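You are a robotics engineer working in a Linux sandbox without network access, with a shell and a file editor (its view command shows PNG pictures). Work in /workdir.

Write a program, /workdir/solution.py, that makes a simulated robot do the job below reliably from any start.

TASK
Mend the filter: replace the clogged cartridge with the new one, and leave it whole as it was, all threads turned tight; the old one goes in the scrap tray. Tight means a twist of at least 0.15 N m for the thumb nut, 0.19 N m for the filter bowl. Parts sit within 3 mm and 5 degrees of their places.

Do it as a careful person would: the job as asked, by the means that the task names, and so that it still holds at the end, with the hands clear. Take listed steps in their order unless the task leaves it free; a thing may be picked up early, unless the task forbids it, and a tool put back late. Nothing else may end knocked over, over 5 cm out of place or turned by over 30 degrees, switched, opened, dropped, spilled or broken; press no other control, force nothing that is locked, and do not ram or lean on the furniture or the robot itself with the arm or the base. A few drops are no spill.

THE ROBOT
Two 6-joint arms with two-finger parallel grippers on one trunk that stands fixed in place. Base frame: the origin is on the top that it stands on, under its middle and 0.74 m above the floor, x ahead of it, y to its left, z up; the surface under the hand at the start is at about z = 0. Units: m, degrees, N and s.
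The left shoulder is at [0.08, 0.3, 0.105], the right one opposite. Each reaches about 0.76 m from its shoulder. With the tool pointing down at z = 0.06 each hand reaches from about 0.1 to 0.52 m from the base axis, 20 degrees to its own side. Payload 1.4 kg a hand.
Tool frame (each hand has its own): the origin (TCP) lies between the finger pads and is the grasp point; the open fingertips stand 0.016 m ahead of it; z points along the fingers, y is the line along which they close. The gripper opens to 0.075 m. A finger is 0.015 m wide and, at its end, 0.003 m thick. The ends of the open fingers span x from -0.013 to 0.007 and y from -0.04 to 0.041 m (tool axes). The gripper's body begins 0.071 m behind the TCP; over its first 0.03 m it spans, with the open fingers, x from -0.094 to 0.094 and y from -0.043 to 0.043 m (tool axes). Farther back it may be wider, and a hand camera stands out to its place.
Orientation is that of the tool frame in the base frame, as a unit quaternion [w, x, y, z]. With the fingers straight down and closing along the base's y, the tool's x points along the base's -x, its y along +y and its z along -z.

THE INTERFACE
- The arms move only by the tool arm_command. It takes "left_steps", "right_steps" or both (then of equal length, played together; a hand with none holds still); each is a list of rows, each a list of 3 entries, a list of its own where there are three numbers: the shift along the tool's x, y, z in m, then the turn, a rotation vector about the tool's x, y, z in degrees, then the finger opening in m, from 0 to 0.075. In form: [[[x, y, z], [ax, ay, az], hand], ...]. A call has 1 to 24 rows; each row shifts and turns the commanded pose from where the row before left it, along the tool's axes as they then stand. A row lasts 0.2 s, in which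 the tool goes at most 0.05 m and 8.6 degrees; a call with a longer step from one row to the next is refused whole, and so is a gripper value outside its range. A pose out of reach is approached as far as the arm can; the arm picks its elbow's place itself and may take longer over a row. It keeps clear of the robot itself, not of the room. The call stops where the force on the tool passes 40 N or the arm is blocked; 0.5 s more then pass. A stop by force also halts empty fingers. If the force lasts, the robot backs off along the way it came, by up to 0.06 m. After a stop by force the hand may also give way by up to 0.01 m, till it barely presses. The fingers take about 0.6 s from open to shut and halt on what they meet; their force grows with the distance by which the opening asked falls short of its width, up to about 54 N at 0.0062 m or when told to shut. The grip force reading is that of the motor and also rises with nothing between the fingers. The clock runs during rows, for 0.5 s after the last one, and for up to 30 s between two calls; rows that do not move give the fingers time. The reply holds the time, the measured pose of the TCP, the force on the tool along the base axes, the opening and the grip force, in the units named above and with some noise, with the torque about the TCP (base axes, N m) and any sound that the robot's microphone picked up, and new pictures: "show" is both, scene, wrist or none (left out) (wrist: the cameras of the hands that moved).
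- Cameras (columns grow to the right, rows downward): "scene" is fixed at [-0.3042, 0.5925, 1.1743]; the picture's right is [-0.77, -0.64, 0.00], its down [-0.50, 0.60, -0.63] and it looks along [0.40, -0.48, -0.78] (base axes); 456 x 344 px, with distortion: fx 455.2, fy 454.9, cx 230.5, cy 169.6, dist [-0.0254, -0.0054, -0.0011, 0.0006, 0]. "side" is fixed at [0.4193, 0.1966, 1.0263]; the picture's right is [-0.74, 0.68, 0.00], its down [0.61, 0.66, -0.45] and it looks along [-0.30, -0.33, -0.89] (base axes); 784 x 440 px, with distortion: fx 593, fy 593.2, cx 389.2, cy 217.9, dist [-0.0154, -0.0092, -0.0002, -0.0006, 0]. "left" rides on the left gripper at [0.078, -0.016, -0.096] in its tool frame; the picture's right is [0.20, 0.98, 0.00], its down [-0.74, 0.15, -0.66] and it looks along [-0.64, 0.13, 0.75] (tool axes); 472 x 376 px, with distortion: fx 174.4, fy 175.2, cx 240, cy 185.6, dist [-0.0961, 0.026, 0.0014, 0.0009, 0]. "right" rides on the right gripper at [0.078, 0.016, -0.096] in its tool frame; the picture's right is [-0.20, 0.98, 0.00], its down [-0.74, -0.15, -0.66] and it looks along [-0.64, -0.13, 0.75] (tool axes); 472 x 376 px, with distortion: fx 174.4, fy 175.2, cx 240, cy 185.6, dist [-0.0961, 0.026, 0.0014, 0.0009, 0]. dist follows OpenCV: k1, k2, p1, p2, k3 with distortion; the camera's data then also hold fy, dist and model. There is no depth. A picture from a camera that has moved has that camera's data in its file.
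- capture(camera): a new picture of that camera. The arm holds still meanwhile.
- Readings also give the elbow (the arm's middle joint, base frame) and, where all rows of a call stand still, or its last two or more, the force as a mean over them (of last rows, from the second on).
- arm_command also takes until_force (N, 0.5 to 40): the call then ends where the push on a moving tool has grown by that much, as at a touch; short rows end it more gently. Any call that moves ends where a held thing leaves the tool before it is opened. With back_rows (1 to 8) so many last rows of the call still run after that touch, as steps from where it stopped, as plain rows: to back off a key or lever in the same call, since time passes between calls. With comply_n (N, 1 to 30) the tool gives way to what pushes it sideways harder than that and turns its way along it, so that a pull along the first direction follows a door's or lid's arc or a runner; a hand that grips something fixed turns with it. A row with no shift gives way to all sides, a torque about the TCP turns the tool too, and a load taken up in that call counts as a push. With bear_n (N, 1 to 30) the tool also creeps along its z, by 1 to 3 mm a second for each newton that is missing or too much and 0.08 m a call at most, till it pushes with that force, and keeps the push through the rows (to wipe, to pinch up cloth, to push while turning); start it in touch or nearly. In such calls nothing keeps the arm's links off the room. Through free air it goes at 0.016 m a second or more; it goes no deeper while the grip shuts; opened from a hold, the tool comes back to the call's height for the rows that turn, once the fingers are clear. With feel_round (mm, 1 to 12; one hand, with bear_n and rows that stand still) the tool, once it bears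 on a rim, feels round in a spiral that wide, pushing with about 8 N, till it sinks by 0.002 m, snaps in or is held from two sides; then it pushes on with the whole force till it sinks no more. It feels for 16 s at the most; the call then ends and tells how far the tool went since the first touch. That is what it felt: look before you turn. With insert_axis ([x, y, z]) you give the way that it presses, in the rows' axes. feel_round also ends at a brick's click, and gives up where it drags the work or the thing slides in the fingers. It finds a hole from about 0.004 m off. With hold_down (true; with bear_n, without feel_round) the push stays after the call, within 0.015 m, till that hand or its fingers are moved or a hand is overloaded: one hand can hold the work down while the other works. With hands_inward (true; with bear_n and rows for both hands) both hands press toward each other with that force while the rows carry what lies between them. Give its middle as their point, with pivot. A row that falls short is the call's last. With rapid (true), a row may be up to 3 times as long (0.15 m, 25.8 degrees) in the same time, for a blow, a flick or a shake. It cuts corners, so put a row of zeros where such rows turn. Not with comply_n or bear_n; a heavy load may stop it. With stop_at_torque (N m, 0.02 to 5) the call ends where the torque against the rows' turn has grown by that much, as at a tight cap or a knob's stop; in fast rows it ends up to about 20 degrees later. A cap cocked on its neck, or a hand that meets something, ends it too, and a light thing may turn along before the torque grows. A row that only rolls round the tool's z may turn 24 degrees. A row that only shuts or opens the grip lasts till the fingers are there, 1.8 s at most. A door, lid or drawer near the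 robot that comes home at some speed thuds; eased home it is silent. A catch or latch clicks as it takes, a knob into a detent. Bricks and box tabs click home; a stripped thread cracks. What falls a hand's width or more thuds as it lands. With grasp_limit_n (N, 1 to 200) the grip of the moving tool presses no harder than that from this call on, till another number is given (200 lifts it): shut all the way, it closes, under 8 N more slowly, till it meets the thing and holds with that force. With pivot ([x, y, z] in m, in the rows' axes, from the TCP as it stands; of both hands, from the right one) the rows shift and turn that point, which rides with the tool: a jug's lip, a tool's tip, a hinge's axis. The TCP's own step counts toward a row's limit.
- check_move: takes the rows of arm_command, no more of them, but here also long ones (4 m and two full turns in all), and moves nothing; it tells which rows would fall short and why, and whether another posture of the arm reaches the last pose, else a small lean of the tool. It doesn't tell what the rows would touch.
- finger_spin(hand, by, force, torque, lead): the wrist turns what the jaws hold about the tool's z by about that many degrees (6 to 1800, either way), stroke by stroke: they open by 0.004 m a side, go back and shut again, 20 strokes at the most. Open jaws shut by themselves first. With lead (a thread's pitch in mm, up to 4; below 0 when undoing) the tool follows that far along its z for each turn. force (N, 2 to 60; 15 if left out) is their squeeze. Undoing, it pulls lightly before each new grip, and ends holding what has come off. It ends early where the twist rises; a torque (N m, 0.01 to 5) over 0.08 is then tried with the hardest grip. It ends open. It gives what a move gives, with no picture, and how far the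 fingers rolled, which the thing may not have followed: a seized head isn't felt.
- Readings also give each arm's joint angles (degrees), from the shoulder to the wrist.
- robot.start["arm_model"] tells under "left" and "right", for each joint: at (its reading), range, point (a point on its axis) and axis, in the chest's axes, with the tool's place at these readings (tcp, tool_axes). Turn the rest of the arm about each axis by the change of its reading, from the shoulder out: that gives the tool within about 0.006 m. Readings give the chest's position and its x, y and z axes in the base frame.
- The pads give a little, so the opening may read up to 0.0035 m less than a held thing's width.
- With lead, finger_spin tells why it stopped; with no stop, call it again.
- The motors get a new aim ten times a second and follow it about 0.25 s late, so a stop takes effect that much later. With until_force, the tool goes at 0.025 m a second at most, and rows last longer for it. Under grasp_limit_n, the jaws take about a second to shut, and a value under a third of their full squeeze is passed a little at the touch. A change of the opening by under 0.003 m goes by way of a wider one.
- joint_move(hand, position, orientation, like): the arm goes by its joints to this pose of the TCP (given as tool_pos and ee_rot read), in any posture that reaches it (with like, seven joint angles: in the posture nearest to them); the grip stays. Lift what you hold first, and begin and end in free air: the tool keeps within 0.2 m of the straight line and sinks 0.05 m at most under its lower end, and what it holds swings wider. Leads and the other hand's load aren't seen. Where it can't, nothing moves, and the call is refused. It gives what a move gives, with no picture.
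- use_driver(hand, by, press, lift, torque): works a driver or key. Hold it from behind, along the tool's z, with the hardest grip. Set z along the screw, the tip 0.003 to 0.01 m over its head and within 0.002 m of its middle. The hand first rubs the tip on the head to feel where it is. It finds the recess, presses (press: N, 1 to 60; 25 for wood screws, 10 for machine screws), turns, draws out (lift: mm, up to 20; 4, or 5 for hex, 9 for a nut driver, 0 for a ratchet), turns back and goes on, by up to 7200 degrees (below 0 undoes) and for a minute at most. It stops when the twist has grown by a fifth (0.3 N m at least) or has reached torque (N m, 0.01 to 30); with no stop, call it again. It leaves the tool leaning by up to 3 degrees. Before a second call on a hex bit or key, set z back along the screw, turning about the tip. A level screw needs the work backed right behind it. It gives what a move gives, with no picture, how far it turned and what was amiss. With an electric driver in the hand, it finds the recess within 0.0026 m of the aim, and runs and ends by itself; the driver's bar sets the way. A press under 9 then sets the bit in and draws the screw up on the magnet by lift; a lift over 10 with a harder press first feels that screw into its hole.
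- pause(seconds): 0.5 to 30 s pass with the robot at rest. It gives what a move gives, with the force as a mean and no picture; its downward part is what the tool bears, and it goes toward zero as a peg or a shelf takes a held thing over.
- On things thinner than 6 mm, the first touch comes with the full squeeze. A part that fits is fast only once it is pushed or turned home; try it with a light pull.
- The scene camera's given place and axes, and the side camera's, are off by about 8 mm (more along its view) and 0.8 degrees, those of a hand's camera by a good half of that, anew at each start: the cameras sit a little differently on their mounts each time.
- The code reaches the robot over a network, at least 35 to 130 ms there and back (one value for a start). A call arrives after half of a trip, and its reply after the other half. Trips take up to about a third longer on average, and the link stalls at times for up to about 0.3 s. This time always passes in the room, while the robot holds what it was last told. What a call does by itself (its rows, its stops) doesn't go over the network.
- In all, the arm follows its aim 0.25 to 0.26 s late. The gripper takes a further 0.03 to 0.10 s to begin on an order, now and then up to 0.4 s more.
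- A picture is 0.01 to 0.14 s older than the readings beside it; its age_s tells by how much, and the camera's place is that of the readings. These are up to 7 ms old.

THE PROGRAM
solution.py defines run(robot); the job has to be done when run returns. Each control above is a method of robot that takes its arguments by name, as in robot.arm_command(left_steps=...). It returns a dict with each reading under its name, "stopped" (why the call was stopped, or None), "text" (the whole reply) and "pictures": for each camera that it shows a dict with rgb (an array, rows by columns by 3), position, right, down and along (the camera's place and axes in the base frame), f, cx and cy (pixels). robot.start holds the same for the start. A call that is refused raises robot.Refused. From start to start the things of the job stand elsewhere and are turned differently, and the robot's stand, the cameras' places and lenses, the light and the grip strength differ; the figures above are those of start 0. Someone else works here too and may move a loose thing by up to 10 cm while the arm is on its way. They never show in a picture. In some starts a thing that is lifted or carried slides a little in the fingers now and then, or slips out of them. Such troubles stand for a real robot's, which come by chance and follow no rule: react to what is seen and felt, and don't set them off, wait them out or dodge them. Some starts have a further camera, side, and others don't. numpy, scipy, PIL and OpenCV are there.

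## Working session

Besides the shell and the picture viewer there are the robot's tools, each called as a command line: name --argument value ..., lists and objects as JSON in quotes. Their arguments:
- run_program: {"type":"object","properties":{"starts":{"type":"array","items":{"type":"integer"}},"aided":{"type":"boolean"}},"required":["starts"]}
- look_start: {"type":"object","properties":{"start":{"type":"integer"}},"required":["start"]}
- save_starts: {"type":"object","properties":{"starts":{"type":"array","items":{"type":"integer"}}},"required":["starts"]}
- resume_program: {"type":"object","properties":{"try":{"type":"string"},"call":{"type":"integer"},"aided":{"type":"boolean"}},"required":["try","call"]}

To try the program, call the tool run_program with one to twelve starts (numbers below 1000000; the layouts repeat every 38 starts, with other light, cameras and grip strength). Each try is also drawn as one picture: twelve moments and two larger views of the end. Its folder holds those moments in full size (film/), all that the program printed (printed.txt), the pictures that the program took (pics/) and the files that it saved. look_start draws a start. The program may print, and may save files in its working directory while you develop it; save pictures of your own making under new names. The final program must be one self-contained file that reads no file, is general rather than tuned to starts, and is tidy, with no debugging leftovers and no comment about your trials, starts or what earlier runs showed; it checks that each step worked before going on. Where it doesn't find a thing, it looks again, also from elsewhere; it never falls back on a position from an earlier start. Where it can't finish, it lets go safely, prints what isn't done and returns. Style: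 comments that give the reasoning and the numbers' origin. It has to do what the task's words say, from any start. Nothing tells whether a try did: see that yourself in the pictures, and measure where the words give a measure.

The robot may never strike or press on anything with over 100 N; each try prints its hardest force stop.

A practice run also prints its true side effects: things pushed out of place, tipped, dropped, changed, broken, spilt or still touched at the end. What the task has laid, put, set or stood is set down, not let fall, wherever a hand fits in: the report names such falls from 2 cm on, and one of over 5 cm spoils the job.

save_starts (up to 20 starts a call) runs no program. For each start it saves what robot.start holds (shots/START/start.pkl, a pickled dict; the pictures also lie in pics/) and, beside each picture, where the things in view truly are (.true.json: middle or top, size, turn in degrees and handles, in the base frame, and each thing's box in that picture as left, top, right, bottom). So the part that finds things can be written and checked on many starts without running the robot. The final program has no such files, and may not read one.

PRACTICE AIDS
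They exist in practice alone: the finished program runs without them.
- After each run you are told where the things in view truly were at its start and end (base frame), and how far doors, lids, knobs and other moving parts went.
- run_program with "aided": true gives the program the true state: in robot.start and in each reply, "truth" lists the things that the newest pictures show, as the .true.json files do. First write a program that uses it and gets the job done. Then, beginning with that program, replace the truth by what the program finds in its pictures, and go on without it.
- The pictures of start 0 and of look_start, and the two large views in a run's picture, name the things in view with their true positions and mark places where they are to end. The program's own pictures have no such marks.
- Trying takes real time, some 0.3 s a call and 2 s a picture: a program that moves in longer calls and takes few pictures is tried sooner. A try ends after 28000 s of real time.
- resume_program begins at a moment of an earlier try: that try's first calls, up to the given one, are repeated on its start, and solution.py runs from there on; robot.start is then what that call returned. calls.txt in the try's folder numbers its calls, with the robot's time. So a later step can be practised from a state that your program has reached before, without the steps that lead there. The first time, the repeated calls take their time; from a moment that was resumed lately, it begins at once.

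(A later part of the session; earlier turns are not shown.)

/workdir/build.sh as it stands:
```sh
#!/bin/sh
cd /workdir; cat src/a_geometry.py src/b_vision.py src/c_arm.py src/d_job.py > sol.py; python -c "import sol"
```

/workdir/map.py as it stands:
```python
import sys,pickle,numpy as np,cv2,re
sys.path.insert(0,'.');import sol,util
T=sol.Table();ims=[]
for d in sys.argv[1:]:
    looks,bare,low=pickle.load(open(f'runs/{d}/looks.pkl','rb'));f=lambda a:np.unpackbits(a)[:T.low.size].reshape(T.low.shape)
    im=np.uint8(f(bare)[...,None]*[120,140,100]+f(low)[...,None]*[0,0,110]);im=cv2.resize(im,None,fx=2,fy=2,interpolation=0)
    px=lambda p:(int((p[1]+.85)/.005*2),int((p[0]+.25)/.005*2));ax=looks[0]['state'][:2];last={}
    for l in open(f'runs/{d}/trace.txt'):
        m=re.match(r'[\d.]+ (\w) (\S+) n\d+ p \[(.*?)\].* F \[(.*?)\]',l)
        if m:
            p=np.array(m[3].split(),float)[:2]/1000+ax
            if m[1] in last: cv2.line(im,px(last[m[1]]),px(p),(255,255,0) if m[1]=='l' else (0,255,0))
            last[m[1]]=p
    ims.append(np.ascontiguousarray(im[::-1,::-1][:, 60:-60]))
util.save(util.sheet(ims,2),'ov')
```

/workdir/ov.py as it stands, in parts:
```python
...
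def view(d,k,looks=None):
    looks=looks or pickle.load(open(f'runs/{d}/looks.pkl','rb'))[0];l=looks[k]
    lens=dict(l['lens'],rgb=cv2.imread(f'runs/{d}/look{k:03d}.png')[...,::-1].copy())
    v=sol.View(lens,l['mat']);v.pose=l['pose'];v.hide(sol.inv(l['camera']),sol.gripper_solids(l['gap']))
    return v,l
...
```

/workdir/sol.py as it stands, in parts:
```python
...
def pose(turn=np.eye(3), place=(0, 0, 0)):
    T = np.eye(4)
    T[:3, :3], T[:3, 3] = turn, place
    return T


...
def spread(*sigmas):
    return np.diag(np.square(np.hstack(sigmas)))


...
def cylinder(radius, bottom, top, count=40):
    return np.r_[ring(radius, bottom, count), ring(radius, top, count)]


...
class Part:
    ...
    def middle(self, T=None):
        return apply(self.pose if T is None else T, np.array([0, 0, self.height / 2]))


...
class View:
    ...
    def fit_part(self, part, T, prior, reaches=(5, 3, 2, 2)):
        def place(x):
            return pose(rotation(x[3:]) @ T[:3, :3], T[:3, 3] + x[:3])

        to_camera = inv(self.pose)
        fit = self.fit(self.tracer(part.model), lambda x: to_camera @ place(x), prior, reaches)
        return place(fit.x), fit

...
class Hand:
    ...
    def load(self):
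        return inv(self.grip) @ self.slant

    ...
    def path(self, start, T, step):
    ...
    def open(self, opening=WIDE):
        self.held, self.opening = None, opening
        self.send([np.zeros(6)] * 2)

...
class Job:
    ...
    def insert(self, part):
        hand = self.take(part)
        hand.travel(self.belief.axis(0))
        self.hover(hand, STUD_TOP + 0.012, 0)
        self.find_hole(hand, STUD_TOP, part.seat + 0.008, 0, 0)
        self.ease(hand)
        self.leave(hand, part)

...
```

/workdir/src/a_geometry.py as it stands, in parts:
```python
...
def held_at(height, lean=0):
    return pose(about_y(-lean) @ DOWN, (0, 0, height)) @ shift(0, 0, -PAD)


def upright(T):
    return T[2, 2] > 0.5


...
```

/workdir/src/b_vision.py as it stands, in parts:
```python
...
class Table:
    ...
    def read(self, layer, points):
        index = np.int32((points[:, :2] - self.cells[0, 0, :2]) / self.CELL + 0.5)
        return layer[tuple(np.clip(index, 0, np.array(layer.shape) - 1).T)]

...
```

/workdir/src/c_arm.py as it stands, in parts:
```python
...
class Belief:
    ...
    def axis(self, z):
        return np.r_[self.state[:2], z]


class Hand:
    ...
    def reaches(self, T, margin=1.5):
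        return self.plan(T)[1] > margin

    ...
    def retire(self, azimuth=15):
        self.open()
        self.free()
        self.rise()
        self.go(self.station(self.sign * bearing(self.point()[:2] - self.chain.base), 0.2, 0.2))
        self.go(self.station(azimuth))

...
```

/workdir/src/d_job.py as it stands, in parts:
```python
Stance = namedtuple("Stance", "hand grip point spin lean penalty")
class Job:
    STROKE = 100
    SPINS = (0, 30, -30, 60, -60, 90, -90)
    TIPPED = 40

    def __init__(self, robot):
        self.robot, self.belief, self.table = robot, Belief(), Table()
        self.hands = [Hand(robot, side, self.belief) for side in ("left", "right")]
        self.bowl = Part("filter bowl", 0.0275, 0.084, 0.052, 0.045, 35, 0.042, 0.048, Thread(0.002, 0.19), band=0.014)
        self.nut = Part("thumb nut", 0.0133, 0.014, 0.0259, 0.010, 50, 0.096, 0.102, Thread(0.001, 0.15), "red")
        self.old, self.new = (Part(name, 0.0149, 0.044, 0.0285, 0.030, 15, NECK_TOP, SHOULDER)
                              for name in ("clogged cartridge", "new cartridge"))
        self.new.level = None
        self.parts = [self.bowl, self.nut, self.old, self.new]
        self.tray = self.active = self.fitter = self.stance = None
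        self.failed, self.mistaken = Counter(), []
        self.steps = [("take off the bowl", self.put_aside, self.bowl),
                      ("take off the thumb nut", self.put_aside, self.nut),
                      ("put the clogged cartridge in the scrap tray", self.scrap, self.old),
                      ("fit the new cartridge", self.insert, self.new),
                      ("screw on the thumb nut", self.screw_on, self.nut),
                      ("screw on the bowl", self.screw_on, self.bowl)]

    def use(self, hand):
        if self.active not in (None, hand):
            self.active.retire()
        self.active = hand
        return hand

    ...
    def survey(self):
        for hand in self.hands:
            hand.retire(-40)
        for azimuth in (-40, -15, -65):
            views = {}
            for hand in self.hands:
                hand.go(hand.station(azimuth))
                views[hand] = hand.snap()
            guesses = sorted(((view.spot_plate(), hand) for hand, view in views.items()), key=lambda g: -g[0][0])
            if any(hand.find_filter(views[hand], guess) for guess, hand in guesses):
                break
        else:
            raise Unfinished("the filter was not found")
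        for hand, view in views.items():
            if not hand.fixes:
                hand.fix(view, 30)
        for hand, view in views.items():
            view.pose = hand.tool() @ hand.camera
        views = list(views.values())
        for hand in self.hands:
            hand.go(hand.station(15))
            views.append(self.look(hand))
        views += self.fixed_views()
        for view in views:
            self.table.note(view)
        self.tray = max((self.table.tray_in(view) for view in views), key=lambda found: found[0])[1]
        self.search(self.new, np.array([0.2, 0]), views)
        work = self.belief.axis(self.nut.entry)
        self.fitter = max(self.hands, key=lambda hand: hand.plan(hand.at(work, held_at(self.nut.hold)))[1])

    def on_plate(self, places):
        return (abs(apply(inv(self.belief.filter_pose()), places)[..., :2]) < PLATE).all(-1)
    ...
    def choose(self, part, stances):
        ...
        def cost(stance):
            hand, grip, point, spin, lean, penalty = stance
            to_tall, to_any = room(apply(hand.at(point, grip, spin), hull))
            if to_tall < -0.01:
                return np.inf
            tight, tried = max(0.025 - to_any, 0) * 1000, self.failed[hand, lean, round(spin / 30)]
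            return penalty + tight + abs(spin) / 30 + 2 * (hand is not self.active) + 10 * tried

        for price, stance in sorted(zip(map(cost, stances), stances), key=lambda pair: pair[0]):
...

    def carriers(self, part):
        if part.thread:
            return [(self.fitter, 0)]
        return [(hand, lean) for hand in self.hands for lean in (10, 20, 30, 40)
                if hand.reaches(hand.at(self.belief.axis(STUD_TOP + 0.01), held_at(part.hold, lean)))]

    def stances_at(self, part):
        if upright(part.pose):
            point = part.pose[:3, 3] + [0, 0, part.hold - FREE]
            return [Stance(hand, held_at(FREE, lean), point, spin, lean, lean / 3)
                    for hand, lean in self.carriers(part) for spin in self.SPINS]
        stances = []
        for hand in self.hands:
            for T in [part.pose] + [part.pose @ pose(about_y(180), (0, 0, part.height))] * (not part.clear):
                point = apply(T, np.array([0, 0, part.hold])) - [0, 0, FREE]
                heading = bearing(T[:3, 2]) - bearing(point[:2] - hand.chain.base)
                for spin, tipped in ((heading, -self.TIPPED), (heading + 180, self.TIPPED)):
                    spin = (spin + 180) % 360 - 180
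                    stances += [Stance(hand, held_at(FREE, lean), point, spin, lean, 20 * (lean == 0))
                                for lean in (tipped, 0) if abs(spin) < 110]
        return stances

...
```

run_program --starts '[8,9,36,13,14,15,16,17,18,19,20,22]' --aided true

```text
start 8: the program ran to its end; ended at 780 s after 538 calls; force stops 0; side effects: none; picture: runs/027_start8/film.png
truly, at the start (base frame, m): cartridge middle [0.326, -0.225, 0.022], turned 179.0 degrees; thumb nut middle [0.27, 0.0, 0.103], turned -90.0 degrees; filter bowl middle [0.27, 0.0, 0.084], turned -90.0 degrees; clogged cartridge middle [0.27, 0.0, 0.074], turned -90.0 degrees; scrap top [0.349, 0.197, 0.004], turned -87.0 degrees; scrap tray middle [0.349, 0.197, 0.018], turned -87.0 degrees; leaflet middle [0.57, 0.042, 0.133], turned -77.0 degrees; dust mask middle [0.65, 0.5, 0.032], turned -70.0 degrees
truly, at the end (base frame, m): cartridge middle [0.269, 0.0, 0.074], turned -141.0 degrees; thumb nut middle [0.27, 0.0, 0.103], turned -73.0 degrees; filter bowl middle [0.27, 0.0, 0.084], turned 29.0 degrees; clogged cartridge middle [0.351, 0.209, 0.026], turned -52.0 degrees; scrap top [0.349, 0.197, 0.004], turned -87.0 degrees; scrap tray middle [0.349, 0.197, 0.018], turned -87.0 degrees
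cpu 22 clock 780 looks 34

start 9: the program ran to its end; ended at 796 s after 579 calls; force stops 0; side effects: none; picture: runs/027_start9/film.png
truly, at the start (base frame, m): cartridge middle [0.331, -0.176, 0.022], turned -61.0 degrees; thumb nut middle [0.27, 0.0, 0.103], turned -90.0 degrees; filter bowl middle [0.27, 0.0, 0.084], turned -90.0 degrees; clogged cartridge middle [0.27, 0.0, 0.074], turned -90.0 degrees; scrap top [0.252, 0.239, 0.004], turned -118.0 degrees; scrap tray middle [0.252, 0.239, 0.018], turned -118.0 degrees; leaflet middle [0.56, 0.116, 0.133], turned -103.0 degrees; dust mask middle [0.65, 0.5, 0.032], turned -70.0 degrees
truly, at the end (base frame, m): cartridge middle [0.27, 0.0, 0.074], turned -30.0 degrees; thumb nut middle [0.27, 0.0, 0.103], turned -71.0 degrees; filter bowl middle [0.27, 0.0, 0.084], turned 27.0 degrees; clogged cartridge middle [0.246, 0.224, 0.026], turned -57.0 degrees; scrap top [0.252, 0.239, 0.004], turned -118.0 degrees; scrap tray middle [0.252, 0.239, 0.018], turned -118.0 degrees; leaflet middle [0.56, 0.116, 0.133], turned -103.0 degrees
cpu 24 clock 796 looks 42

start 36: the program ran to its end; ended at 752 s after 530 calls; force stops 0; side effects: none; picture: runs/027_start36/film.png
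truly, at the start (base frame, m): cartridge middle [0.349, -0.353, 0.022], turned -13.0 degrees; thumb nut middle [0.27, -0.2, 0.103], turned -90.0 degrees; filter bowl middle [0.27, -0.2, 0.084], turned -90.0 degrees; clogged cartridge middle [0.27, -0.2, 0.074], turned -90.0 degrees; scrap top [0.17, 0.064, 0.004], turned -114.0 degrees; leaflet middle [0.59, -0.297, 0.133], turned -109.0 degrees; dust mask middle [0.65, 0.3, 0.032], turned -70.0 degrees; scrap tray middle [0.17, 0.064, 0.018], turned -114.0 degrees
truly, at the end (base frame, m): cartridge middle [0.27, -0.2, 0.074], turned 53.0 degrees; thumb nut middle [0.27, -0.2, 0.103], turned -70.0 degrees; filter bowl middle [0.27, -0.2, 0.084], turned 23.0 degrees; clogged cartridge middle [0.162, 0.05, 0.026], turned -41.0 degrees; scrap top [0.17, 0.065, 0.004], turned -114.0 degrees; scrap tray middle [0.17, 0.065, 0.018], turned -114.0 degrees; leaflet middle [0.59, -0.297, 0.133], turned -109.0 degrees
cpu 20 clock 752 looks 38

start 13: the program ran to its end; ended at 801 s after 549 calls; force stops 0; side effects: none; picture: runs/027_start13/film.png
truly, at the start (base frame, m): cartridge middle [0.244, -0.188, 0.022], turned 156.0 degrees; thumb nut middle [0.27, 0.0, 0.103], turned -90.0 degrees; filter bowl middle [0.27, 0.0, 0.084], turned -90.0 degrees; clogged cartridge middle [0.27, 0.0, 0.074], turned -90.0 degrees; scrap top [0.241, 0.279, 0.004], turned -113.0 degrees; scrap tray middle [0.241, 0.279, 0.018], turned -113.0 degrees; leaflet middle [0.511, -0.01, 0.133], turned -89.0 degrees; dust mask middle [0.65, 0.5, 0.032], turned -70.0 degrees
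truly, at the end (base frame, m): cartridge middle [0.27, 0.001, 0.074], turned 180.0 degrees; thumb nut middle [0.27, 0.0, 0.103], turned -74.0 degrees; filter bowl middle [0.27, 0.0, 0.084], turned 30.0 degrees; clogged cartridge middle [0.238, 0.266, 0.026], turned -21.0 degrees; scrap top [0.241, 0.279, 0.004], turned -113.0 degrees; scrap tray middle [0.241, 0.279, 0.018], turned -113.0 degrees
cpu 22 clock 801 looks 36

start 14: the program ran to its end; ended at 810 s after 568 calls; force stops 0; side effects: none; picture: runs/027_start14/film.png
truly, at the start (base frame, m): cartridge middle [0.321, -0.244, 0.022], turned 154.0 degrees; thumb nut middle [0.22, -0.05, 0.103], turned -90.0 degrees; filter bowl middle [0.22, -0.05, 0.084], turned -90.0 degrees; clogged cartridge middle [0.22, -0.05, 0.074], turned -90.0 degrees; scrap top [0.177, 0.145, 0.004], turned -96.0 degrees; scrap tray middle [0.177, 0.145, 0.018], turned -96.0 degrees; leaflet middle [0.444, 0.09, 0.133], turned -85.0 degrees; dust mask middle [0.6, 0.45, 0.032], turned -70.0 degrees
truly, at the end (base frame, m): cartridge middle [0.221, -0.049, 0.074], turned -161.0 degrees; thumb nut middle [0.22, -0.05, 0.103], turned -126.0 degrees; filter bowl middle [0.22, -0.05, 0.084], turned 29.0 degrees; clogged cartridge middle [0.18, 0.154, 0.026], turned -71.0 degrees; scrap top [0.177, 0.145, 0.004], turned -96.0 degrees; scrap tray middle [0.177, 0.145, 0.018], turned -96.0 degrees; leaflet middle [0.444, 0.09, 0.133], turned -85.0 degrees; dust mask middle [0.6, 0.45, 0.032], turned -70.0 degrees
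cpu 23 clock 810 looks 38

start 15: the program ran to its end; ended at 797 s after 552 calls; force stops 0; side effects: none; picture: runs/027_start15/film.png
truly, at the start (base frame, m): cartridge middle [0.269, -0.13, 0.022], turned -21.0 degrees; thumb nut middle [0.27, 0.0, 0.103], turned -90.0 degrees; filter bowl middle [0.27, 0.0, 0.084], turned -90.0 degrees; clogged cartridge middle [0.27, 0.0, 0.074], turned -90.0 degrees; scrap top [0.22, 0.228, 0.004], turned -60.0 degrees; scrap tray middle [0.22, 0.228, 0.018], turned -60.0 degrees; leaflet middle [0.543, -0.008, 0.133], turned -100.0 degrees; dust mask middle [0.65, 0.5, 0.032], turned -70.0 degrees
truly, at the end (base frame, m): cartridge middle [0.27, -0.001, 0.074], turned -66.0 degrees; thumb nut middle [0.27, 0.0, 0.103], turned -81.0 degrees; filter bowl middle [0.27, 0.0, 0.084], turned 24.0 degrees; clogged cartridge middle [0.216, 0.239, 0.026], turned -26.0 degrees; scrap top [0.22, 0.228, 0.004], turned -60.0 degrees; scrap tray middle [0.22, 0.228, 0.018], turned -60.0 degrees
cpu 22 clock 797 looks 37

start 16: the program ran to its end; ended at 800 s after 556 calls; force stops 0; side effects: none; picture: runs/027_start16/film.png
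truly, at the start (base frame, m): cartridge middle [0.241, -0.305, 0.022], turned 44.0 degrees; thumb nut middle [0.27, -0.1, 0.103], turned -90.0 degrees; filter bowl middle [0.27, -0.1, 0.084], turned -90.0 degrees; clogged cartridge middle [0.27, -0.1, 0.074], turned -90.0 degrees; scrap top [0.19, 0.117, 0.004], turned -125.0 degrees; leaflet middle [0.546, -0.218, 0.133], turned -74.0 degrees; dust mask middle [0.65, 0.4, 0.032], turned -70.0 degrees; scrap tray middle [0.19, 0.117, 0.018], turned -125.0 degrees
truly, at the end (base frame, m): cartridge middle [0.269, -0.1, 0.074], turned 29.0 degrees; thumb nut middle [0.27, -0.1, 0.103], turned -65.0 degrees; filter bowl middle [0.27, -0.1, 0.084], turned 34.0 degrees; clogged cartridge middle [0.189, 0.117, 0.026], turned -61.0 degrees; scrap top [0.19, 0.117, 0.004], turned -125.0 degrees; scrap tray middle [0.19, 0.117, 0.018], turned -125.0 degrees; leaflet middle [0.546, -0.218, 0.133], turned -74.0 degrees
cpu 24 clock 800 looks 38

start 17: the program ran to its end; ended at 812 s after 556 calls; force stops 0; side effects: none; picture: runs/027_start17/film.png
truly, at the start (base frame, m): cartridge middle [0.272, -0.224, 0.022], turned -127.0 degrees; thumb nut middle [0.22, -0.05, 0.103], turned -90.0 degrees; filter bowl middle [0.22, -0.05, 0.084], turned -90.0 degrees; clogged cartridge middle [0.22, -0.05, 0.074], turned -90.0 degrees; scrap top [0.231, 0.216, 0.004], turned -104.0 degrees; leaflet middle [0.482, -0.135, 0.133], turned -76.0 degrees; scrap tray middle [0.231, 0.216, 0.018], turned -104.0 degrees; dust mask middle [0.6, 0.45, 0.032], turned -70.0 degrees
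truly, at the end (base frame, m): cartridge middle [0.22, -0.05, 0.074], turned -89.0 degrees; thumb nut middle [0.22, -0.05, 0.103], turned -86.0 degrees; filter bowl middle [0.22, -0.05, 0.084], turned 29.0 degrees; clogged cartridge middle [0.232, 0.219, 0.026], turned -41.0 degrees; scrap top [0.232, 0.216, 0.004], turned -104.0 degrees; scrap tray middle [0.232, 0.216, 0.018], turned -104.0 degrees; leaflet middle [0.482, -0.135, 0.133], turned -76.0 degrees; dust mask middle [0.6, 0.45, 0.032], turned -70.0 degrees
cpu 22 clock 812 looks 36

start 18: the program ran to its end; ended at 835 s after 557 calls; force stops 0; side effects: none; picture: runs/027_start18/film.png
truly, at the start (base frame, m): cartridge middle [0.19, 0.076, 0.022], turned -11.0 degrees; thumb nut middle [0.332, 0.163, 0.103], turned -135.0 degrees; filter bowl middle [0.332, 0.163, 0.084], turned -135.0 degrees; clogged cartridge middle [0.332, 0.163, 0.074], turned -135.0 degrees; scrap top [0.422, 0.394, 0.004], turned -115.0 degrees; scrap tray middle [0.422, 0.394, 0.018], turned -115.0 degrees; leaflet middle [0.519, 0.011, 0.133], turned -124.0 degrees
truly, at the end (base frame, m): cartridge middle [0.333, 0.162, 0.074], turned 22.0 degrees; thumb nut middle [0.332, 0.163, 0.103], turned -111.0 degrees; filter bowl middle [0.332, 0.163, 0.084], turned -10.0 degrees; clogged cartridge middle [0.419, 0.391, 0.026], turned -93.0 degrees; scrap top [0.422, 0.394, 0.004], turned -115.0 degrees; scrap tray middle [0.422, 0.394, 0.018], turned -115.0 degrees
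cpu 23 clock 835 looks 37

start 19: the program ran to its end; ended at 1482 s after 1268 calls; force stops 0; side effects: none; picture: runs/027_start19/film.png
truly, at the start (base frame, m): cartridge middle [0.187, -0.184, 0.022], turned 116.0 degrees; thumb nut middle [0.22, 0.0, 0.103], turned -90.0 degrees; filter bowl middle [0.22, 0.0, 0.084], turned -90.0 degrees; clogged cartridge middle [0.22, 0.0, 0.074], turned -90.0 degrees; scrap top [0.305, 0.201, 0.004], turned -63.0 degrees; scrap tray middle [0.305, 0.201, 0.018], turned -63.0 degrees; dust mask middle [0.6, 0.5, 0.032], turned -70.0 degrees; leaflet middle [0.566, 0.011, 0.133], turned -79.0 degrees
truly, at the end (base frame, m): cartridge middle [0.187, -0.184, 0.022], turned 116.0 degrees; thumb nut middle [0.094, -0.089, 0.007], turned -157.0 degrees; filter bowl middle [0.314, -0.148, 0.042], turned -99.0 degrees; clogged cartridge middle [0.301, 0.209, 0.026], turned -49.0 degrees; scrap top [0.305, 0.201, 0.004], turned -63.0 degrees; scrap tray middle [0.305, 0.201, 0.018], turned -63.0 degrees; dust mask middle [0.6, 0.5, 0.032], turned -70.0 degrees
Another go: no arm can get at the place for the new cartridge. @560
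Another go: no arm can get at the place for the new cartridge. @702
Another go: no arm can get at the place for the new cartridge. @825
Another go: no arm can get at the place for the new cartridge. @968
Another go: no arm can get at the place for the new cartridge. @1098
Another go: no arm can get at the place for the new cartridge. @1224
Another go: no arm can get at the place for the new cartridge. @1346
Another go: no arm can get at the place for the new cartridge. @1476
EXC Unfinished('the new cartridge gave trouble time and again') wrap>work>attempt
cpu 176 clock 1482 looks 108

start 20: the program ran to its end; ended at 773 s after 549 calls; force stops 0; side effects: none; picture: runs/027_start20/film.png
truly, at the start (base frame, m): cartridge middle [0.341, -0.183, 0.022], turned -13.0 degrees; thumb nut middle [0.27, -0.05, 0.103], turned -90.0 degrees; filter bowl middle [0.27, -0.05, 0.084], turned -90.0 degrees; clogged cartridge middle [0.27, -0.05, 0.074], turned -90.0 degrees; scrap top [0.139, 0.11, 0.004], turned -73.0 degrees; leaflet middle [0.585, -0.124, 0.133], turned -105.0 degrees; dust mask middle [0.65, 0.45, 0.032], turned -70.0 degrees; scrap tray middle [0.139, 0.11, 0.018], turned -73.0 degrees
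truly, at the end (base frame, m): cartridge middle [0.27, -0.05, 0.074], turned -18.0 degrees; thumb nut middle [0.27, -0.05, 0.103], turned -39.0 degrees; filter bowl middle [0.27, -0.05, 0.084], turned 29.0 degrees; clogged cartridge middle [0.137, 0.121, 0.026], turned -59.0 degrees; scrap top [0.139, 0.11, 0.004], turned -73.0 degrees; scrap tray middle [0.139, 0.11, 0.018], turned -73.0 degrees; leaflet middle [0.585, -0.124, 0.133], turned -105.0 degrees
cpu 24 clock 773 looks 37

start 22: the program ran to its end; ended at 379 s after 279 calls; force stops 0; side effects: none; picture: runs/027_start22/film.png
truly, at the start (base frame, m): cartridge middle [0.298, -0.382, 0.022], turned 23.0 degrees; thumb nut middle [0.27, -0.1, 0.103], turned -90.0 degrees; filter bowl middle [0.27, -0.1, 0.084], turned -90.0 degrees; clogged cartridge middle [0.27, -0.1, 0.074], turned -90.0 degrees; scrap top [0.212, 0.182, 0.004], turned -69.0 degrees; leaflet middle [0.495, -0.236, 0.133], turned -96.0 degrees; scrap tray middle [0.212, 0.182, 0.018], turned -69.0 degrees; dust mask middle [0.65, 0.4, 0.032], turned -70.0 degrees
truly, at the end (base frame, m): cartridge middle [0.298, -0.382, 0.022], turned 23.0 degrees; thumb nut middle [0.24, -0.249, 0.007], turned -114.0 degrees; filter bowl middle [0.121, -0.071, 0.042], turned -28.0 degrees; clogged cartridge middle [0.119, 0.054, 0.022], turned 6.0 degrees; scrap top [0.212, 0.182, 0.004], turned -69.0 degrees; scrap tray middle [0.212, 0.182, 0.018], turned -69.0 degrees; leaflet middle [0.495, -0.236, 0.133], turned -96.0 degrees
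Another go: the right arm was held back. @345
Another go: no arm can get at the place for the clogged cartridge. @347
Another go: no arm can get at the place for the clogged cartridge. @347
Another go: no arm can get at the place for the clogged cartridge. @347
Another go: no arm can get at the place for the clogged cartridge. @347
Another go: no arm can get at the place for the clogged cartridge. @347
Another go: no arm can get at the place for the clogged cartridge. @347
Another go: no arm can get at the place for the clogged cartridge. @347
EXC Unfinished('the clogged cartridge gave trouble time and again') wrap>work>attempt
cpu 19 clock 379 looks 19
```

```bash
cd /workdir; grep -ah CHOSE runs/027_*/trace.txt | awk '{print $2}' | sort | uniq -c; grep -ah CHOSE runs/027_*/trace.txt | sed 's/.*room \[//;s/\]//' | sort -n | head -8; echo; grep -a "CHOSE\|WAY\|>>>\|SIGHT" runs/027_start19/trace.txt | head -30 | cut -c1-170; echo; grep -a -B8 -m1 '>>>' runs/027_start22/trace.txt | cut -c1-220; grep -a "CHOSE\|WAY" runs/027_start22/trace.txt | sed -n 5,22p | cut -c1-150; python map.py 027_start19 027_start22
```

```text
      1 give_up>park
     12 insert>take>pick
     24 put_aside>park
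     12 scrap
     12 scrap>take>slide_off
     23 screw_on>take>pick
-4.8 -4.8
23.1 -6.9
23.1 -6.9
25.2 22.7
25.2 23.3
26.6 23.9
26.7 24.4
26.7 24.8

   SIGHT new cartridge (array([ -31. , -185.7,   -0. ]), 'up') ['1.00', '0.25', '0.32', '0.40', '0.35', '0.18', '0.34', '0.62', '0.19', '0.35', '0.44', '0.26']
   SIGHT new cartridge (array([ -31.4, -185.4,    0. ]), 'up') ['0.89', '0.26', '0.32', '0.27', '0.05', '0.17', '0.36', '0.20', '0.35', '0.33', '0.25', '0.38']
   SIGHT new cartridge False ['0.28', '0.05']
   SIGHT new cartridge False []
   SIGHT new cartridge (array([ -13.1, -213.4,   14.9]), 'lying 104') ['0.52', '0.66', '0.32', '0.24', '0.22', '0.32', '0.71', '0.47', '0.56', '0.24', '0.24', '0.46']
   SIGHT new cartridge (array([ -24.8, -185.1,   -0. ]), 'up') ['1.00', '0.32', '0.26', '0.22', '0.38', '0.28', '0.41', '0.80', '0.34', '0.49', '0.29', '0.36']
   WAY right [  93.8 -148.9    0. ] sp0 lean 0 True
   CHOSE put_aside>park filter bowl right room [104.9  40.4]
   SIGHT filter bowl (array([  94. , -149.1,   -0. ]), 'up') ['0.98', '0.29', '0.27', '0.27', '0.37', '0.07', '0.31', '0.35', '0.29', '0.33']
   WAY right [-125.5  -88.     0. ] sp-30 lean 0 True
   CHOSE put_aside>park thumb nut right room [26.7 25.7]
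   SIGHT thumb nut (array([-127.7,  -89.5,   -0.1]), 'up') ['0.96', '0.45', '0.50', '0.47', '0.24']
   WAY left [ 89.4 202.   13. ] sp0 lean 10 True
   CHOSE scrap>take>slide_off clogged cartridge left room [23.1 -6.9]
   WAY left [ 89.5 202.    4. ] sp0 lean 10 True
   CHOSE scrap clogged cartridge left room [23.1 -6.9]
   SIGHT clogged cartridge (array([ 81.5, 212.4,   4.2]), 'up') ['1.00', '0.23', '0.59', '0.40', '0.11', '0.31', '0.07']
   WAY left [ -32.3 -182.7    9. ] sp0 lean 10 True
   CHOSE insert>take>pick new cartridge left room [64.3 24.4]
   SIGHT new cartridge (array([ -31.9, -182.7,    0.1]), 'up') ['0.72', '0.72', '0.14', '0.22', '0.37', '0.35', '0.21', '0.09', '0.20', '0.39']
   SIGHT new cartridge (array([ -33.5, -185.9,    0.2]), 'up') ['0.67', '0.60', '0.04', '0.34', '0.36', '0.16', '0.27']
   SIGHT new cartridge False ['0.42', '0.45', '0.34', '0.13', '0.11', '0.18']
   SIGHT new cartridge (array([ -35.3, -184.7,    0. ]), 'up') ['0.71', '0.13', '0.22', '0.17', '0.18', '0.15', '0.33', '0.30', '0.29', '0.37', '0.18', '0.34']
   SIGHT new cartridge (array([ -33. , -184.8,    0. ]), 'up') ['0.91', '0.24', '0.21', '0.47', '0.14', '0.15', '0.35', '0.34', '0.39', '0.24', '0.30', '0.24']
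   SIGHT new cartridge (array([ -32.6, -184.9,   -0. ]), 'up') ['1.00', '0.24', '0.18', '0.43', '0.22', '0.11', '0.63', '0.57', '0.39', '0.29', '0.25', '0.55']
   WAY left [ -32.6 -184.9    9. ] sp0 lean 10 True
   CHOSE insert>take>pick new cartridge left room [68.3 26.4]
   SIGHT new cartridge (array([ -32.3, -183.3,    0.1]), 'up') ['0.77', '0.77', '0.12', '0.21', '0.34', '0.22', '0.22', '0.44', '0.45', '0.44']
   SIGHT new cartridge (array([ -32.8, -186.2,    0.1]), 'up') ['0.58', '0.56', '0.33', '0.29', '0.16', '0.19', '0.28']
   SIGHT new cartridge False ['0.22', '0.13', '0.24', '0.10', '0.21', '0.07']

      truth new [  28. -282.    0.] y23 t0.0 nut [ -30. -149.    0.] y-114 t0.0 bowl [-149.   29.    0.] y-28 t0.0 old [-64. 298. 127.] y-60 t11.0
339.5 r scrap>travel>rise>go n1 p [-67.7 303.1 131.6] sp-0 lag [-0.9  0.8 -8.3] -0.2 F [-1 -2 -2] tz 0.02 op 28.5 13  
340.5 r scrap>travel>go n1 p [-66.3 310.3 135.1] sp-0 lag [-1.3 -0.6 -4.9] 0.0 F [0 2 2] tz -0.05 op 28.5 13  
342.8 r scrap>set_down>go n8 p [-67.  310.7  41. ] sp-0 lag [-2.4 -2.2 12.1] -0.0 F [ 0 -1  0] tz -0.01 op 28.5 13  
343.6 r scrap>set_down>look>snap n1 p [-67.  310.7  41. ] sp-0 lag [-2.4 -2.3 12.1] -0.1 F [ 1 -1  0] tz -0.03 op 28.5 13  
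   LOOK 15 NOFIX fi:0.00/0 fi:0.99/63 p [-66.9 311.   40.6] held [ 14.5  -0.1  49.5 -18.8]
      truth new [  28. -282.    0.] y23 t0.0 nut [ -30. -149.    0.] y-114 t0.0 bowl [-149.   29.    0.] y-28 t0.0 old [-62. 308.  39.] y-60 t3.0
344.6 r scrap>set_down>touch>go n3 p [-66.9 311.   40.6] sp-0 lag [0. 0. 0.] 0.0 F [ 0  0 -1] tz 0.02 op 28.5 13  
>>> Another go: the right arm was held back.
   WAY right [-65.2 302.   13. ] sp0 lean 20 True
   CHOSE scrap>take>slide_off clogged cartridge right room [56.1 -6.6]
   WAY right [-64.8 301.5   4. ] sp0 lean 20 True
   CHOSE scrap clogged cartridge right room [80.3 -6.6]
   WAY right [-64.8 311.5   4. ] sp30 lean 19 False
   WAY right [-64.8 311.5   4. ] sp0 lean 19 False
   WAY right [-64.8 311.5   4. ] sp30 lean 19 False
   WAY right [-64.8 311.5   4. ] sp0 lean 19 False
   WAY right [-64.8 311.5   4. ] sp30 lean 19 False
   WAY right [-64.8 311.5   4. ] sp0 lean 19 False
   WAY right [-64.8 311.5   4. ] sp30 lean 19 False
   WAY right [-64.8 311.5   4. ] sp0 lean 19 False
   WAY right [-64.8 311.5   4. ] sp30 lean 19 False
   WAY right [-64.8 311.5   4. ] sp0 lean 19 False
   WAY right [-64.8 311.5   4. ] sp30 lean 19 False
   WAY right [-64.8 311.5   4. ] sp0 lean 19 False
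   WAY right [-64.8 311.5   4. ] sp30 lean 19 False
   WAY right [-64.8 311.5   4. ] sp0 lean 19 False
```

View /workdir/view/ov.png

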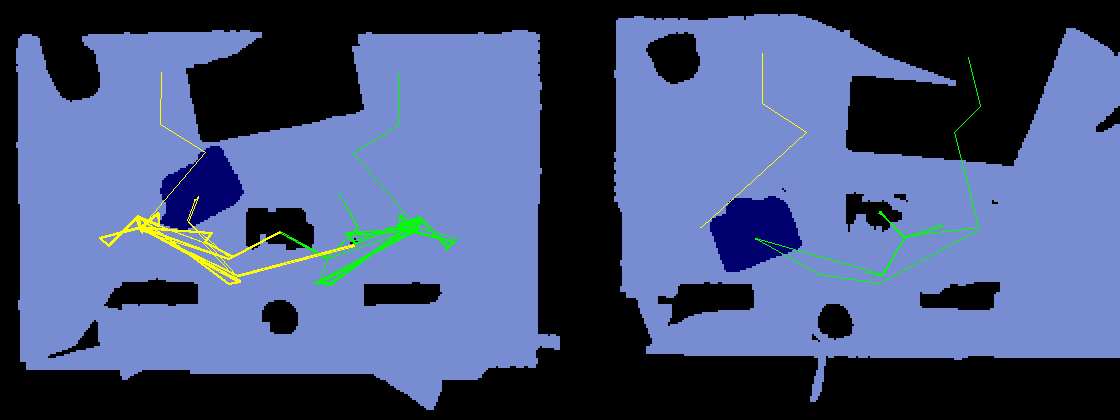

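```bash
cd /workdir && grep -a "LOOK\|SIGHT\|>>>\|CHOSE" runs/027_start19/trace.txt | sed -n '/CHOSE insert/,$p' | head -7 | cut -c1-140;  grep -a "LOOK\|SIGHT\|>>>\|CHOSE" runs/027_start19/trace.txt | grep -a -B7 -m1 '>>>' | cut -c1-120; k=$(grep -a "LOOK\|SIGHT new cartridge False" runs/027_start19/trace.txt | sed -n '/LOOK 15/,$p' | grep -a -B1 -m1 SIGHT | head -1 | awk '{print $2}'); echo $k; python q10.py 027_start19:$((k-2)):c 027_start19:$((k-1)):c 027_start19:$k:c
```

```text
   CHOSE insert>take>pick new cartridge left room [64.3 24.4]
   LOOK 20 NOFIX fi:0.40/28 p [ -30.9 -184.4  141.2]  
   SIGHT new cartridge (array([ -31.9, -182.7,    0.1]), 'up') ['0.72', '0.72', '0.14', '0.22', '0.37', '0.35', '0.21', '0.09', '0.20', '0.3
   LOOK 21 fixed fi:0.59/158 fi:0.59/157 fi:0.59/158 fi:0.22/161 fi:0.59/156 fi:0.58/155 p [ -31.  -185.9   44.1]  
   SIGHT new cartridge (array([ -33.5, -185.9,    0.2]), 'up') ['0.67', '0.60', '0.04', '0.34', '0.36', '0.16', '0.27']
   LOOK 22 fixed fi:0.55/223 fi:0.60/226 fi:0.54/222 fi:0.60/226 fi:0.48/220 fi:0.48/219 p [ -33.8 -185.3   11. ]  
   SIGHT new cartridge False ['0.42', '0.45', '0.34', '0.13', '0.11', '0.18']
   SIGHT new cartridge (array([-143.6,  216.5,   -0. ]), 'up') ['1.00', '0.65', '0.10', '0.12', '0.34', '0.40', '0.43', 
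   LOOK 35 fixed fi:0.97/151 p [-129.2  129.2  189.6]  
   SIGHT new cartridge (array([ -32.8, -186. ,   -0. ]), 'up') ['1.00', '0.47', '0.23', '0.30', '0.12', '0.33', '0.73', 
   LOOK 36 NOFIX fi:0.00/0 p [ -35.  -425.5  187.1]  
   SIGHT new cartridge False ['0.03', '0.48', '0.19']
   LOOK 37 NOFIX fi:0.00/0 p [-36.2 425.8 191.6]  
   SIGHT new cartridge False []
>>> Another go: no arm can get at the place for the new cartridge.
22
027_start19:20:c true [ 187.1  -186.37   22.  ] 116.0 0
   True 1.00 [ 188 -185   22] -46 q0.72/62 False
   False 1.00 [ 190 -192   14] 101 q0.33/66 False
   False 0.88 [ 186 -190   14] 128 q0.37/67 False
   False 0.60 [ 184 -191   14] 43 q0.17/65 False
027_start19:21:c true [ 187.   -186.43   22.  ] 116.0 0
   True 1.00 [ 186 -188   22] -82 q0.54/78 False
   False 1.00 [ 188 -196   15] 101 q0.32/76 False
   False 1.00 [ 189 -198   14] 126 q0.37/75 False
   False 0.73 [ 189 -209   14] 28 q0.14/73 False
027_start19:22:c true [ 186.95 -186.38   22.  ] 116.0 0
   True 1.00 [ 182 -183   22] -129 q0.31/91 False
   True 0.56 [ 196 -209   21] 59 q0.20/81 False
   False 1.00 [ 189 -205   14] 105 q0.30/80 False
   False 0.78 [ 202 -218   14] 31 q0.35/77 False
   False 0.76 [ 190 -208   14] 143 q0.28/80 False
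```

View /workdir/view/ov.png

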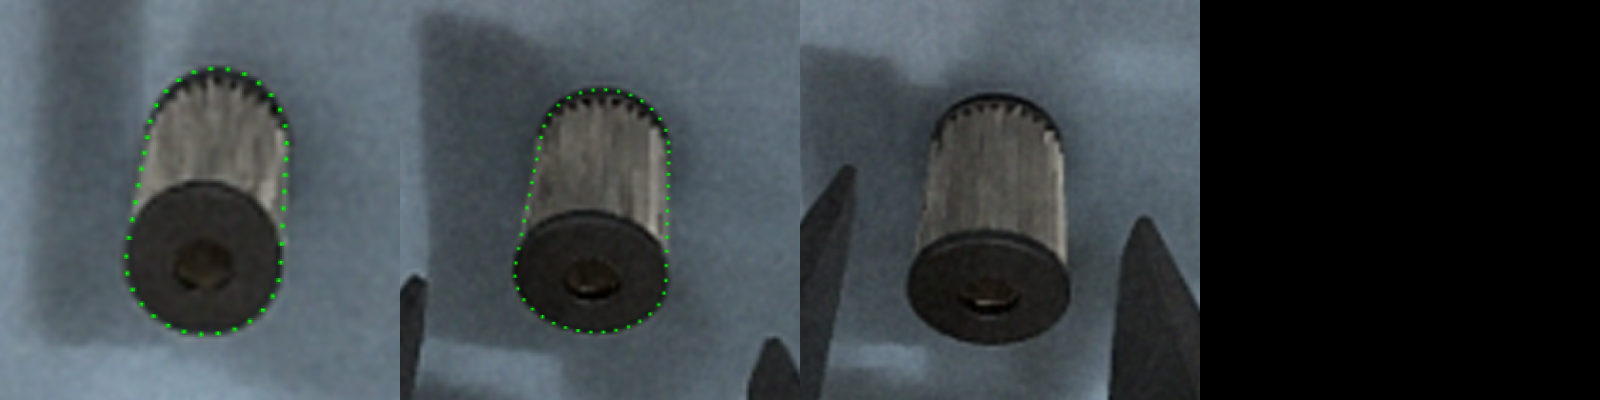

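```bash
cd /workdir && cat > t5.py <<'E'
"""fit variants on recorded close looks"""
import sys,pickle,numpy as np,glob,collections
sys.path.insert(0,'.');import sol,ov,util
from sol import *
cv2.setNumThreads(1)
np.set_printoptions(suppress=True,precision=2,linewidth=200)
class R: start=util.load(0)
J=Job(R);N={'filter bowl':J.bowl,'thumb nut':J.nut,'cartridge':J.new,'clogged cartridge':J.old}
cases=[]
for d in sorted(glob.glob('runs/027_*')+glob.glob('runs/025_*')):
    looks=pickle.load(open(d+'/looks.pkl','rb'))[0]
    for k,l in enumerate(looks[:45]):
        if l['held'] or not('close_in' in l['stack'] or 'set_down' in l['stack']): continue
        for t in l['truth']:
            if t['name'] in N:
                c=np.array(t['centre'])+[*l['state'][:2],0]-l['F0']
                if norm((c-l['point'])[:2])<.02 and c[2]<.05: cases.append((d,k,t['name'],c,ov.view(d[5:],k,looks)[0]))
def caps(body,r,ch='dull'): return [(cylinder(.0149,.041,.044),ch),(cylinder(r,.003,.041),body),(cylinder(.0149,0,.003),ch)]
P0=spread(0.005, 0.005, 0.0005, 1e-4, 1e-4, 0.2);P1=spread(0.005, 0.005, 0.0015, .015,.015, 0.2)
V={'now':(None,P0),'loose':(None,P1),'caps dull':(caps('dull',.0143),P1),'caps warm':(caps('warm',.0143),P1),'caps none':(caps(None,.0143),P1),'dark none':(caps(None,.0143,'dark'),P1),'dark warm':(caps('warm',.0143,'dark'),P1),'dark warm P0':(caps('warm',.0143,'dark'),P0)}
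for name,part in N.items():
    m0=part.model
    for vn,(m,P) in V.items():
        if m and 'cart' not in name: continue
        part.model=m or m0;q=[];e=[]
        for d,k,n,c,v in cases:
            if n!=name: continue
            T,f=v.fit_part(part,pose(place=c+[.002,-.001,-part.height/2]),P);q.append(f.quality);e.append(norm((part.middle(T)-c)[:2])*1000)
        print(name,vn,len(q),'q',np.percentile(q,[0,10,50]),'e',np.percentile(e,[50,90,100]))
E
python t5.py
```

```text
filter bowl now 59 q [0.81 0.86 1.  ] e [0.97 1.82 2.99]
filter bowl loose 59 q [0.81 0.87 0.99] e [0.98 1.8  3.  ]
thumb nut now 56 q [0.79 0.87 0.96] e [1.85 2.61 4.4 ]
thumb nut loose 56 q [0.82 0.88 0.96] e [1.75 2.51 4.46]
cartridge now 44 q [0.35 0.6  0.71] e [1.82 3.02 5.3 ]
cartridge loose 44 q [0.6  0.63 0.71] e [1.49 2.66 3.23]
cartridge caps dull 44 q [0.54 0.58 0.75] e [2.8  3.89 4.68]
cartridge caps warm 44 q [0.03 0.59 0.71] e [1.91 2.83 3.7 ]
cartridge caps none 44 q [0.66 0.91 0.99] e [1.54 2.62 3.28]
cartridge dark none 44 q [0.73 0.99 1.  ] e [1.48 2.63 3.32]
cartridge dark warm 44 q [0.23 0.63 0.73] e [1.84 2.83 3.7 ]
cartridge dark warm P0 44 q [0.  0.6 0.7] e [1.87 3.12 4.89]
clogged cartridge now 19 q [0.96 0.98 1.  ] e [2.46 3.71 4.37]
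clogged cartridge loose 19 q [0.97 1.   1.  ] e [2.38 3.7  4.27]
clogged cartridge caps dull 19 q [0.56 0.73 0.79] e [3.9  4.97 6.05]
clogged cartridge caps warm 19 q [0.38 0.38 0.4 ] e [2.55 3.44 4.18]
clogged cartridge caps none 19 q [0.62 0.64 0.68] e [2.56 3.47 4.19]
clogged cartridge dark none 19 q [0.06 0.38 0.52] e [2.61 3.91 6.25]
clogged cartridge dark warm 19 q [0.03 0.22 0.31] e [2.61 4.01 6.25]
clogged cartridge dark warm P0 19 q [0.04 0.22 0.3 ] e [2.64 4.58 6.3 ]
```

```bash
cd /workdir && python - <<'E'
p='src/d_job.py';s=open(p).read()
def rep(a,b):
    global s
    assert s.count(a)==1,(s.count(a),a);s=s.replace(a,b)
rep("        self.new.level = None\n","""        self.new.level = None
        self.new.model = [(cylinder(0.0149, 0.041, 0.044), "dark"), (cylinder(0.0143, 0.003, 0.041), None),
                          (cylinder(0.0149, 0, 0.003), "dark")]
""")
rep("spread(0.005, 0.005, 0.0005, 1e-4, 1e-4, 0.2)","spread(0.005, 0.005, 0.0015, 0.015, 0.015, 0.2)")
rep("self.active.retire()\n        self.active = hand","self.active.retire(self.ASIDE)\n        self.active = hand")
rep("    TIPPED = 40\n","    TIPPED = 40\n    ASIDE = 60\n")
rep("""held_at(self.nut.hold)))[1])
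""","""held_at(self.nut.hold)))[1])
        self.active = self.other(self.fitter)
""")
rep("""    def use(self, hand):""","""    def other(self, hand):
        return self.hands[hand is self.hands[0]]

    def use(self, hand):""")
rep("""            return penalty + tight + abs(spin) / 30 + 2 * (hand is not self.active) + 10 * tried
""","""            return penalty + tight + hand.stretch(point) + abs(spin) / 30 + 2 * (hand is not self.active) + 10 * tried
""")
a=s.index("    def carriers(self, part):");b=s.index("        stances = []\n        for hand in self.hands:")
s=s[:a]+"""    def carriers(self, part):
        goal = self.tray if part is self.old else self.belief.axis(STUD_TOP + 0.01)
        carriers = []
        for hand in self.hands:
            for lean in (0,) if part.thread else (10, 20, 30, 40):
                suits = hand is self.fitter if part.thread else hand.reaches(hand.at(goal, held_at(part.hold, lean)))
                carriers.append((hand, lean, lean / 3 + (hand.stretch(goal) if suits else self.RELAY)))
        return carriers

    def stances_at(self, part, foot):
        if upright(foot):
            point = foot[:3, 3] + [0, 0, part.hold - FREE]
            return [Stance(hand, held_at(FREE, lean), point, spin, lean, penalty)
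                    for hand, lean, penalty in self.carriers(part) for spin in self.SPINS]
"""+s[b:]
open(p,'w').write(s)
E
grep -n "def stances_at" -A22 src/d_job.py
```

```text
183:    def stances_at(self, part, foot):
184-        if upright(foot):
185-            point = foot[:3, 3] + [0, 0, part.hold - FREE]
186-            return [Stance(hand, held_at(FREE, lean), point, spin, lean, penalty)
187-                    for hand, lean, penalty in self.carriers(part) for spin in self.SPINS]
188-        stances = []
189-        for hand in self.hands:
190-            for T in [part.pose] + [part.pose @ pose(about_y(180), (0, 0, part.height))] * (not part.clear):
191-                point = apply(T, np.array([0, 0, part.hold])) - [0, 0, FREE]
192-                heading = bearing(T[:3, 2]) - bearing(point[:2] - hand.chain.base)
193-                for spin, tipped in ((heading, -self.TIPPED), (heading + 180, self.TIPPED)):
194-                    spin = (spin + 180) % 360 - 180
195-                    stances += [Stance(hand, held_at(FREE, lean), point, spin, lean, 20 * (lean == 0))
196-                                for lean in (tipped, 0) if abs(spin) < 110]
197-        return stances
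198-
199-    def close_in(self, part, stance):
200-        hand, _, point, spin, _, _ = stance
201-        planned, seen = part.middle(), part.pose
202-        top = apply(part.pose, part.solid)[:, 2].max()
203-        hand.travel(point, spin)
204-        for span, allowed, z, step in ((0.15, 0.025, top, 0.025), (0.04, 0.01, point[2] + 0.003, 0.012),
205-                                       (0.02, 0.006, point[2], 0.012)):
```

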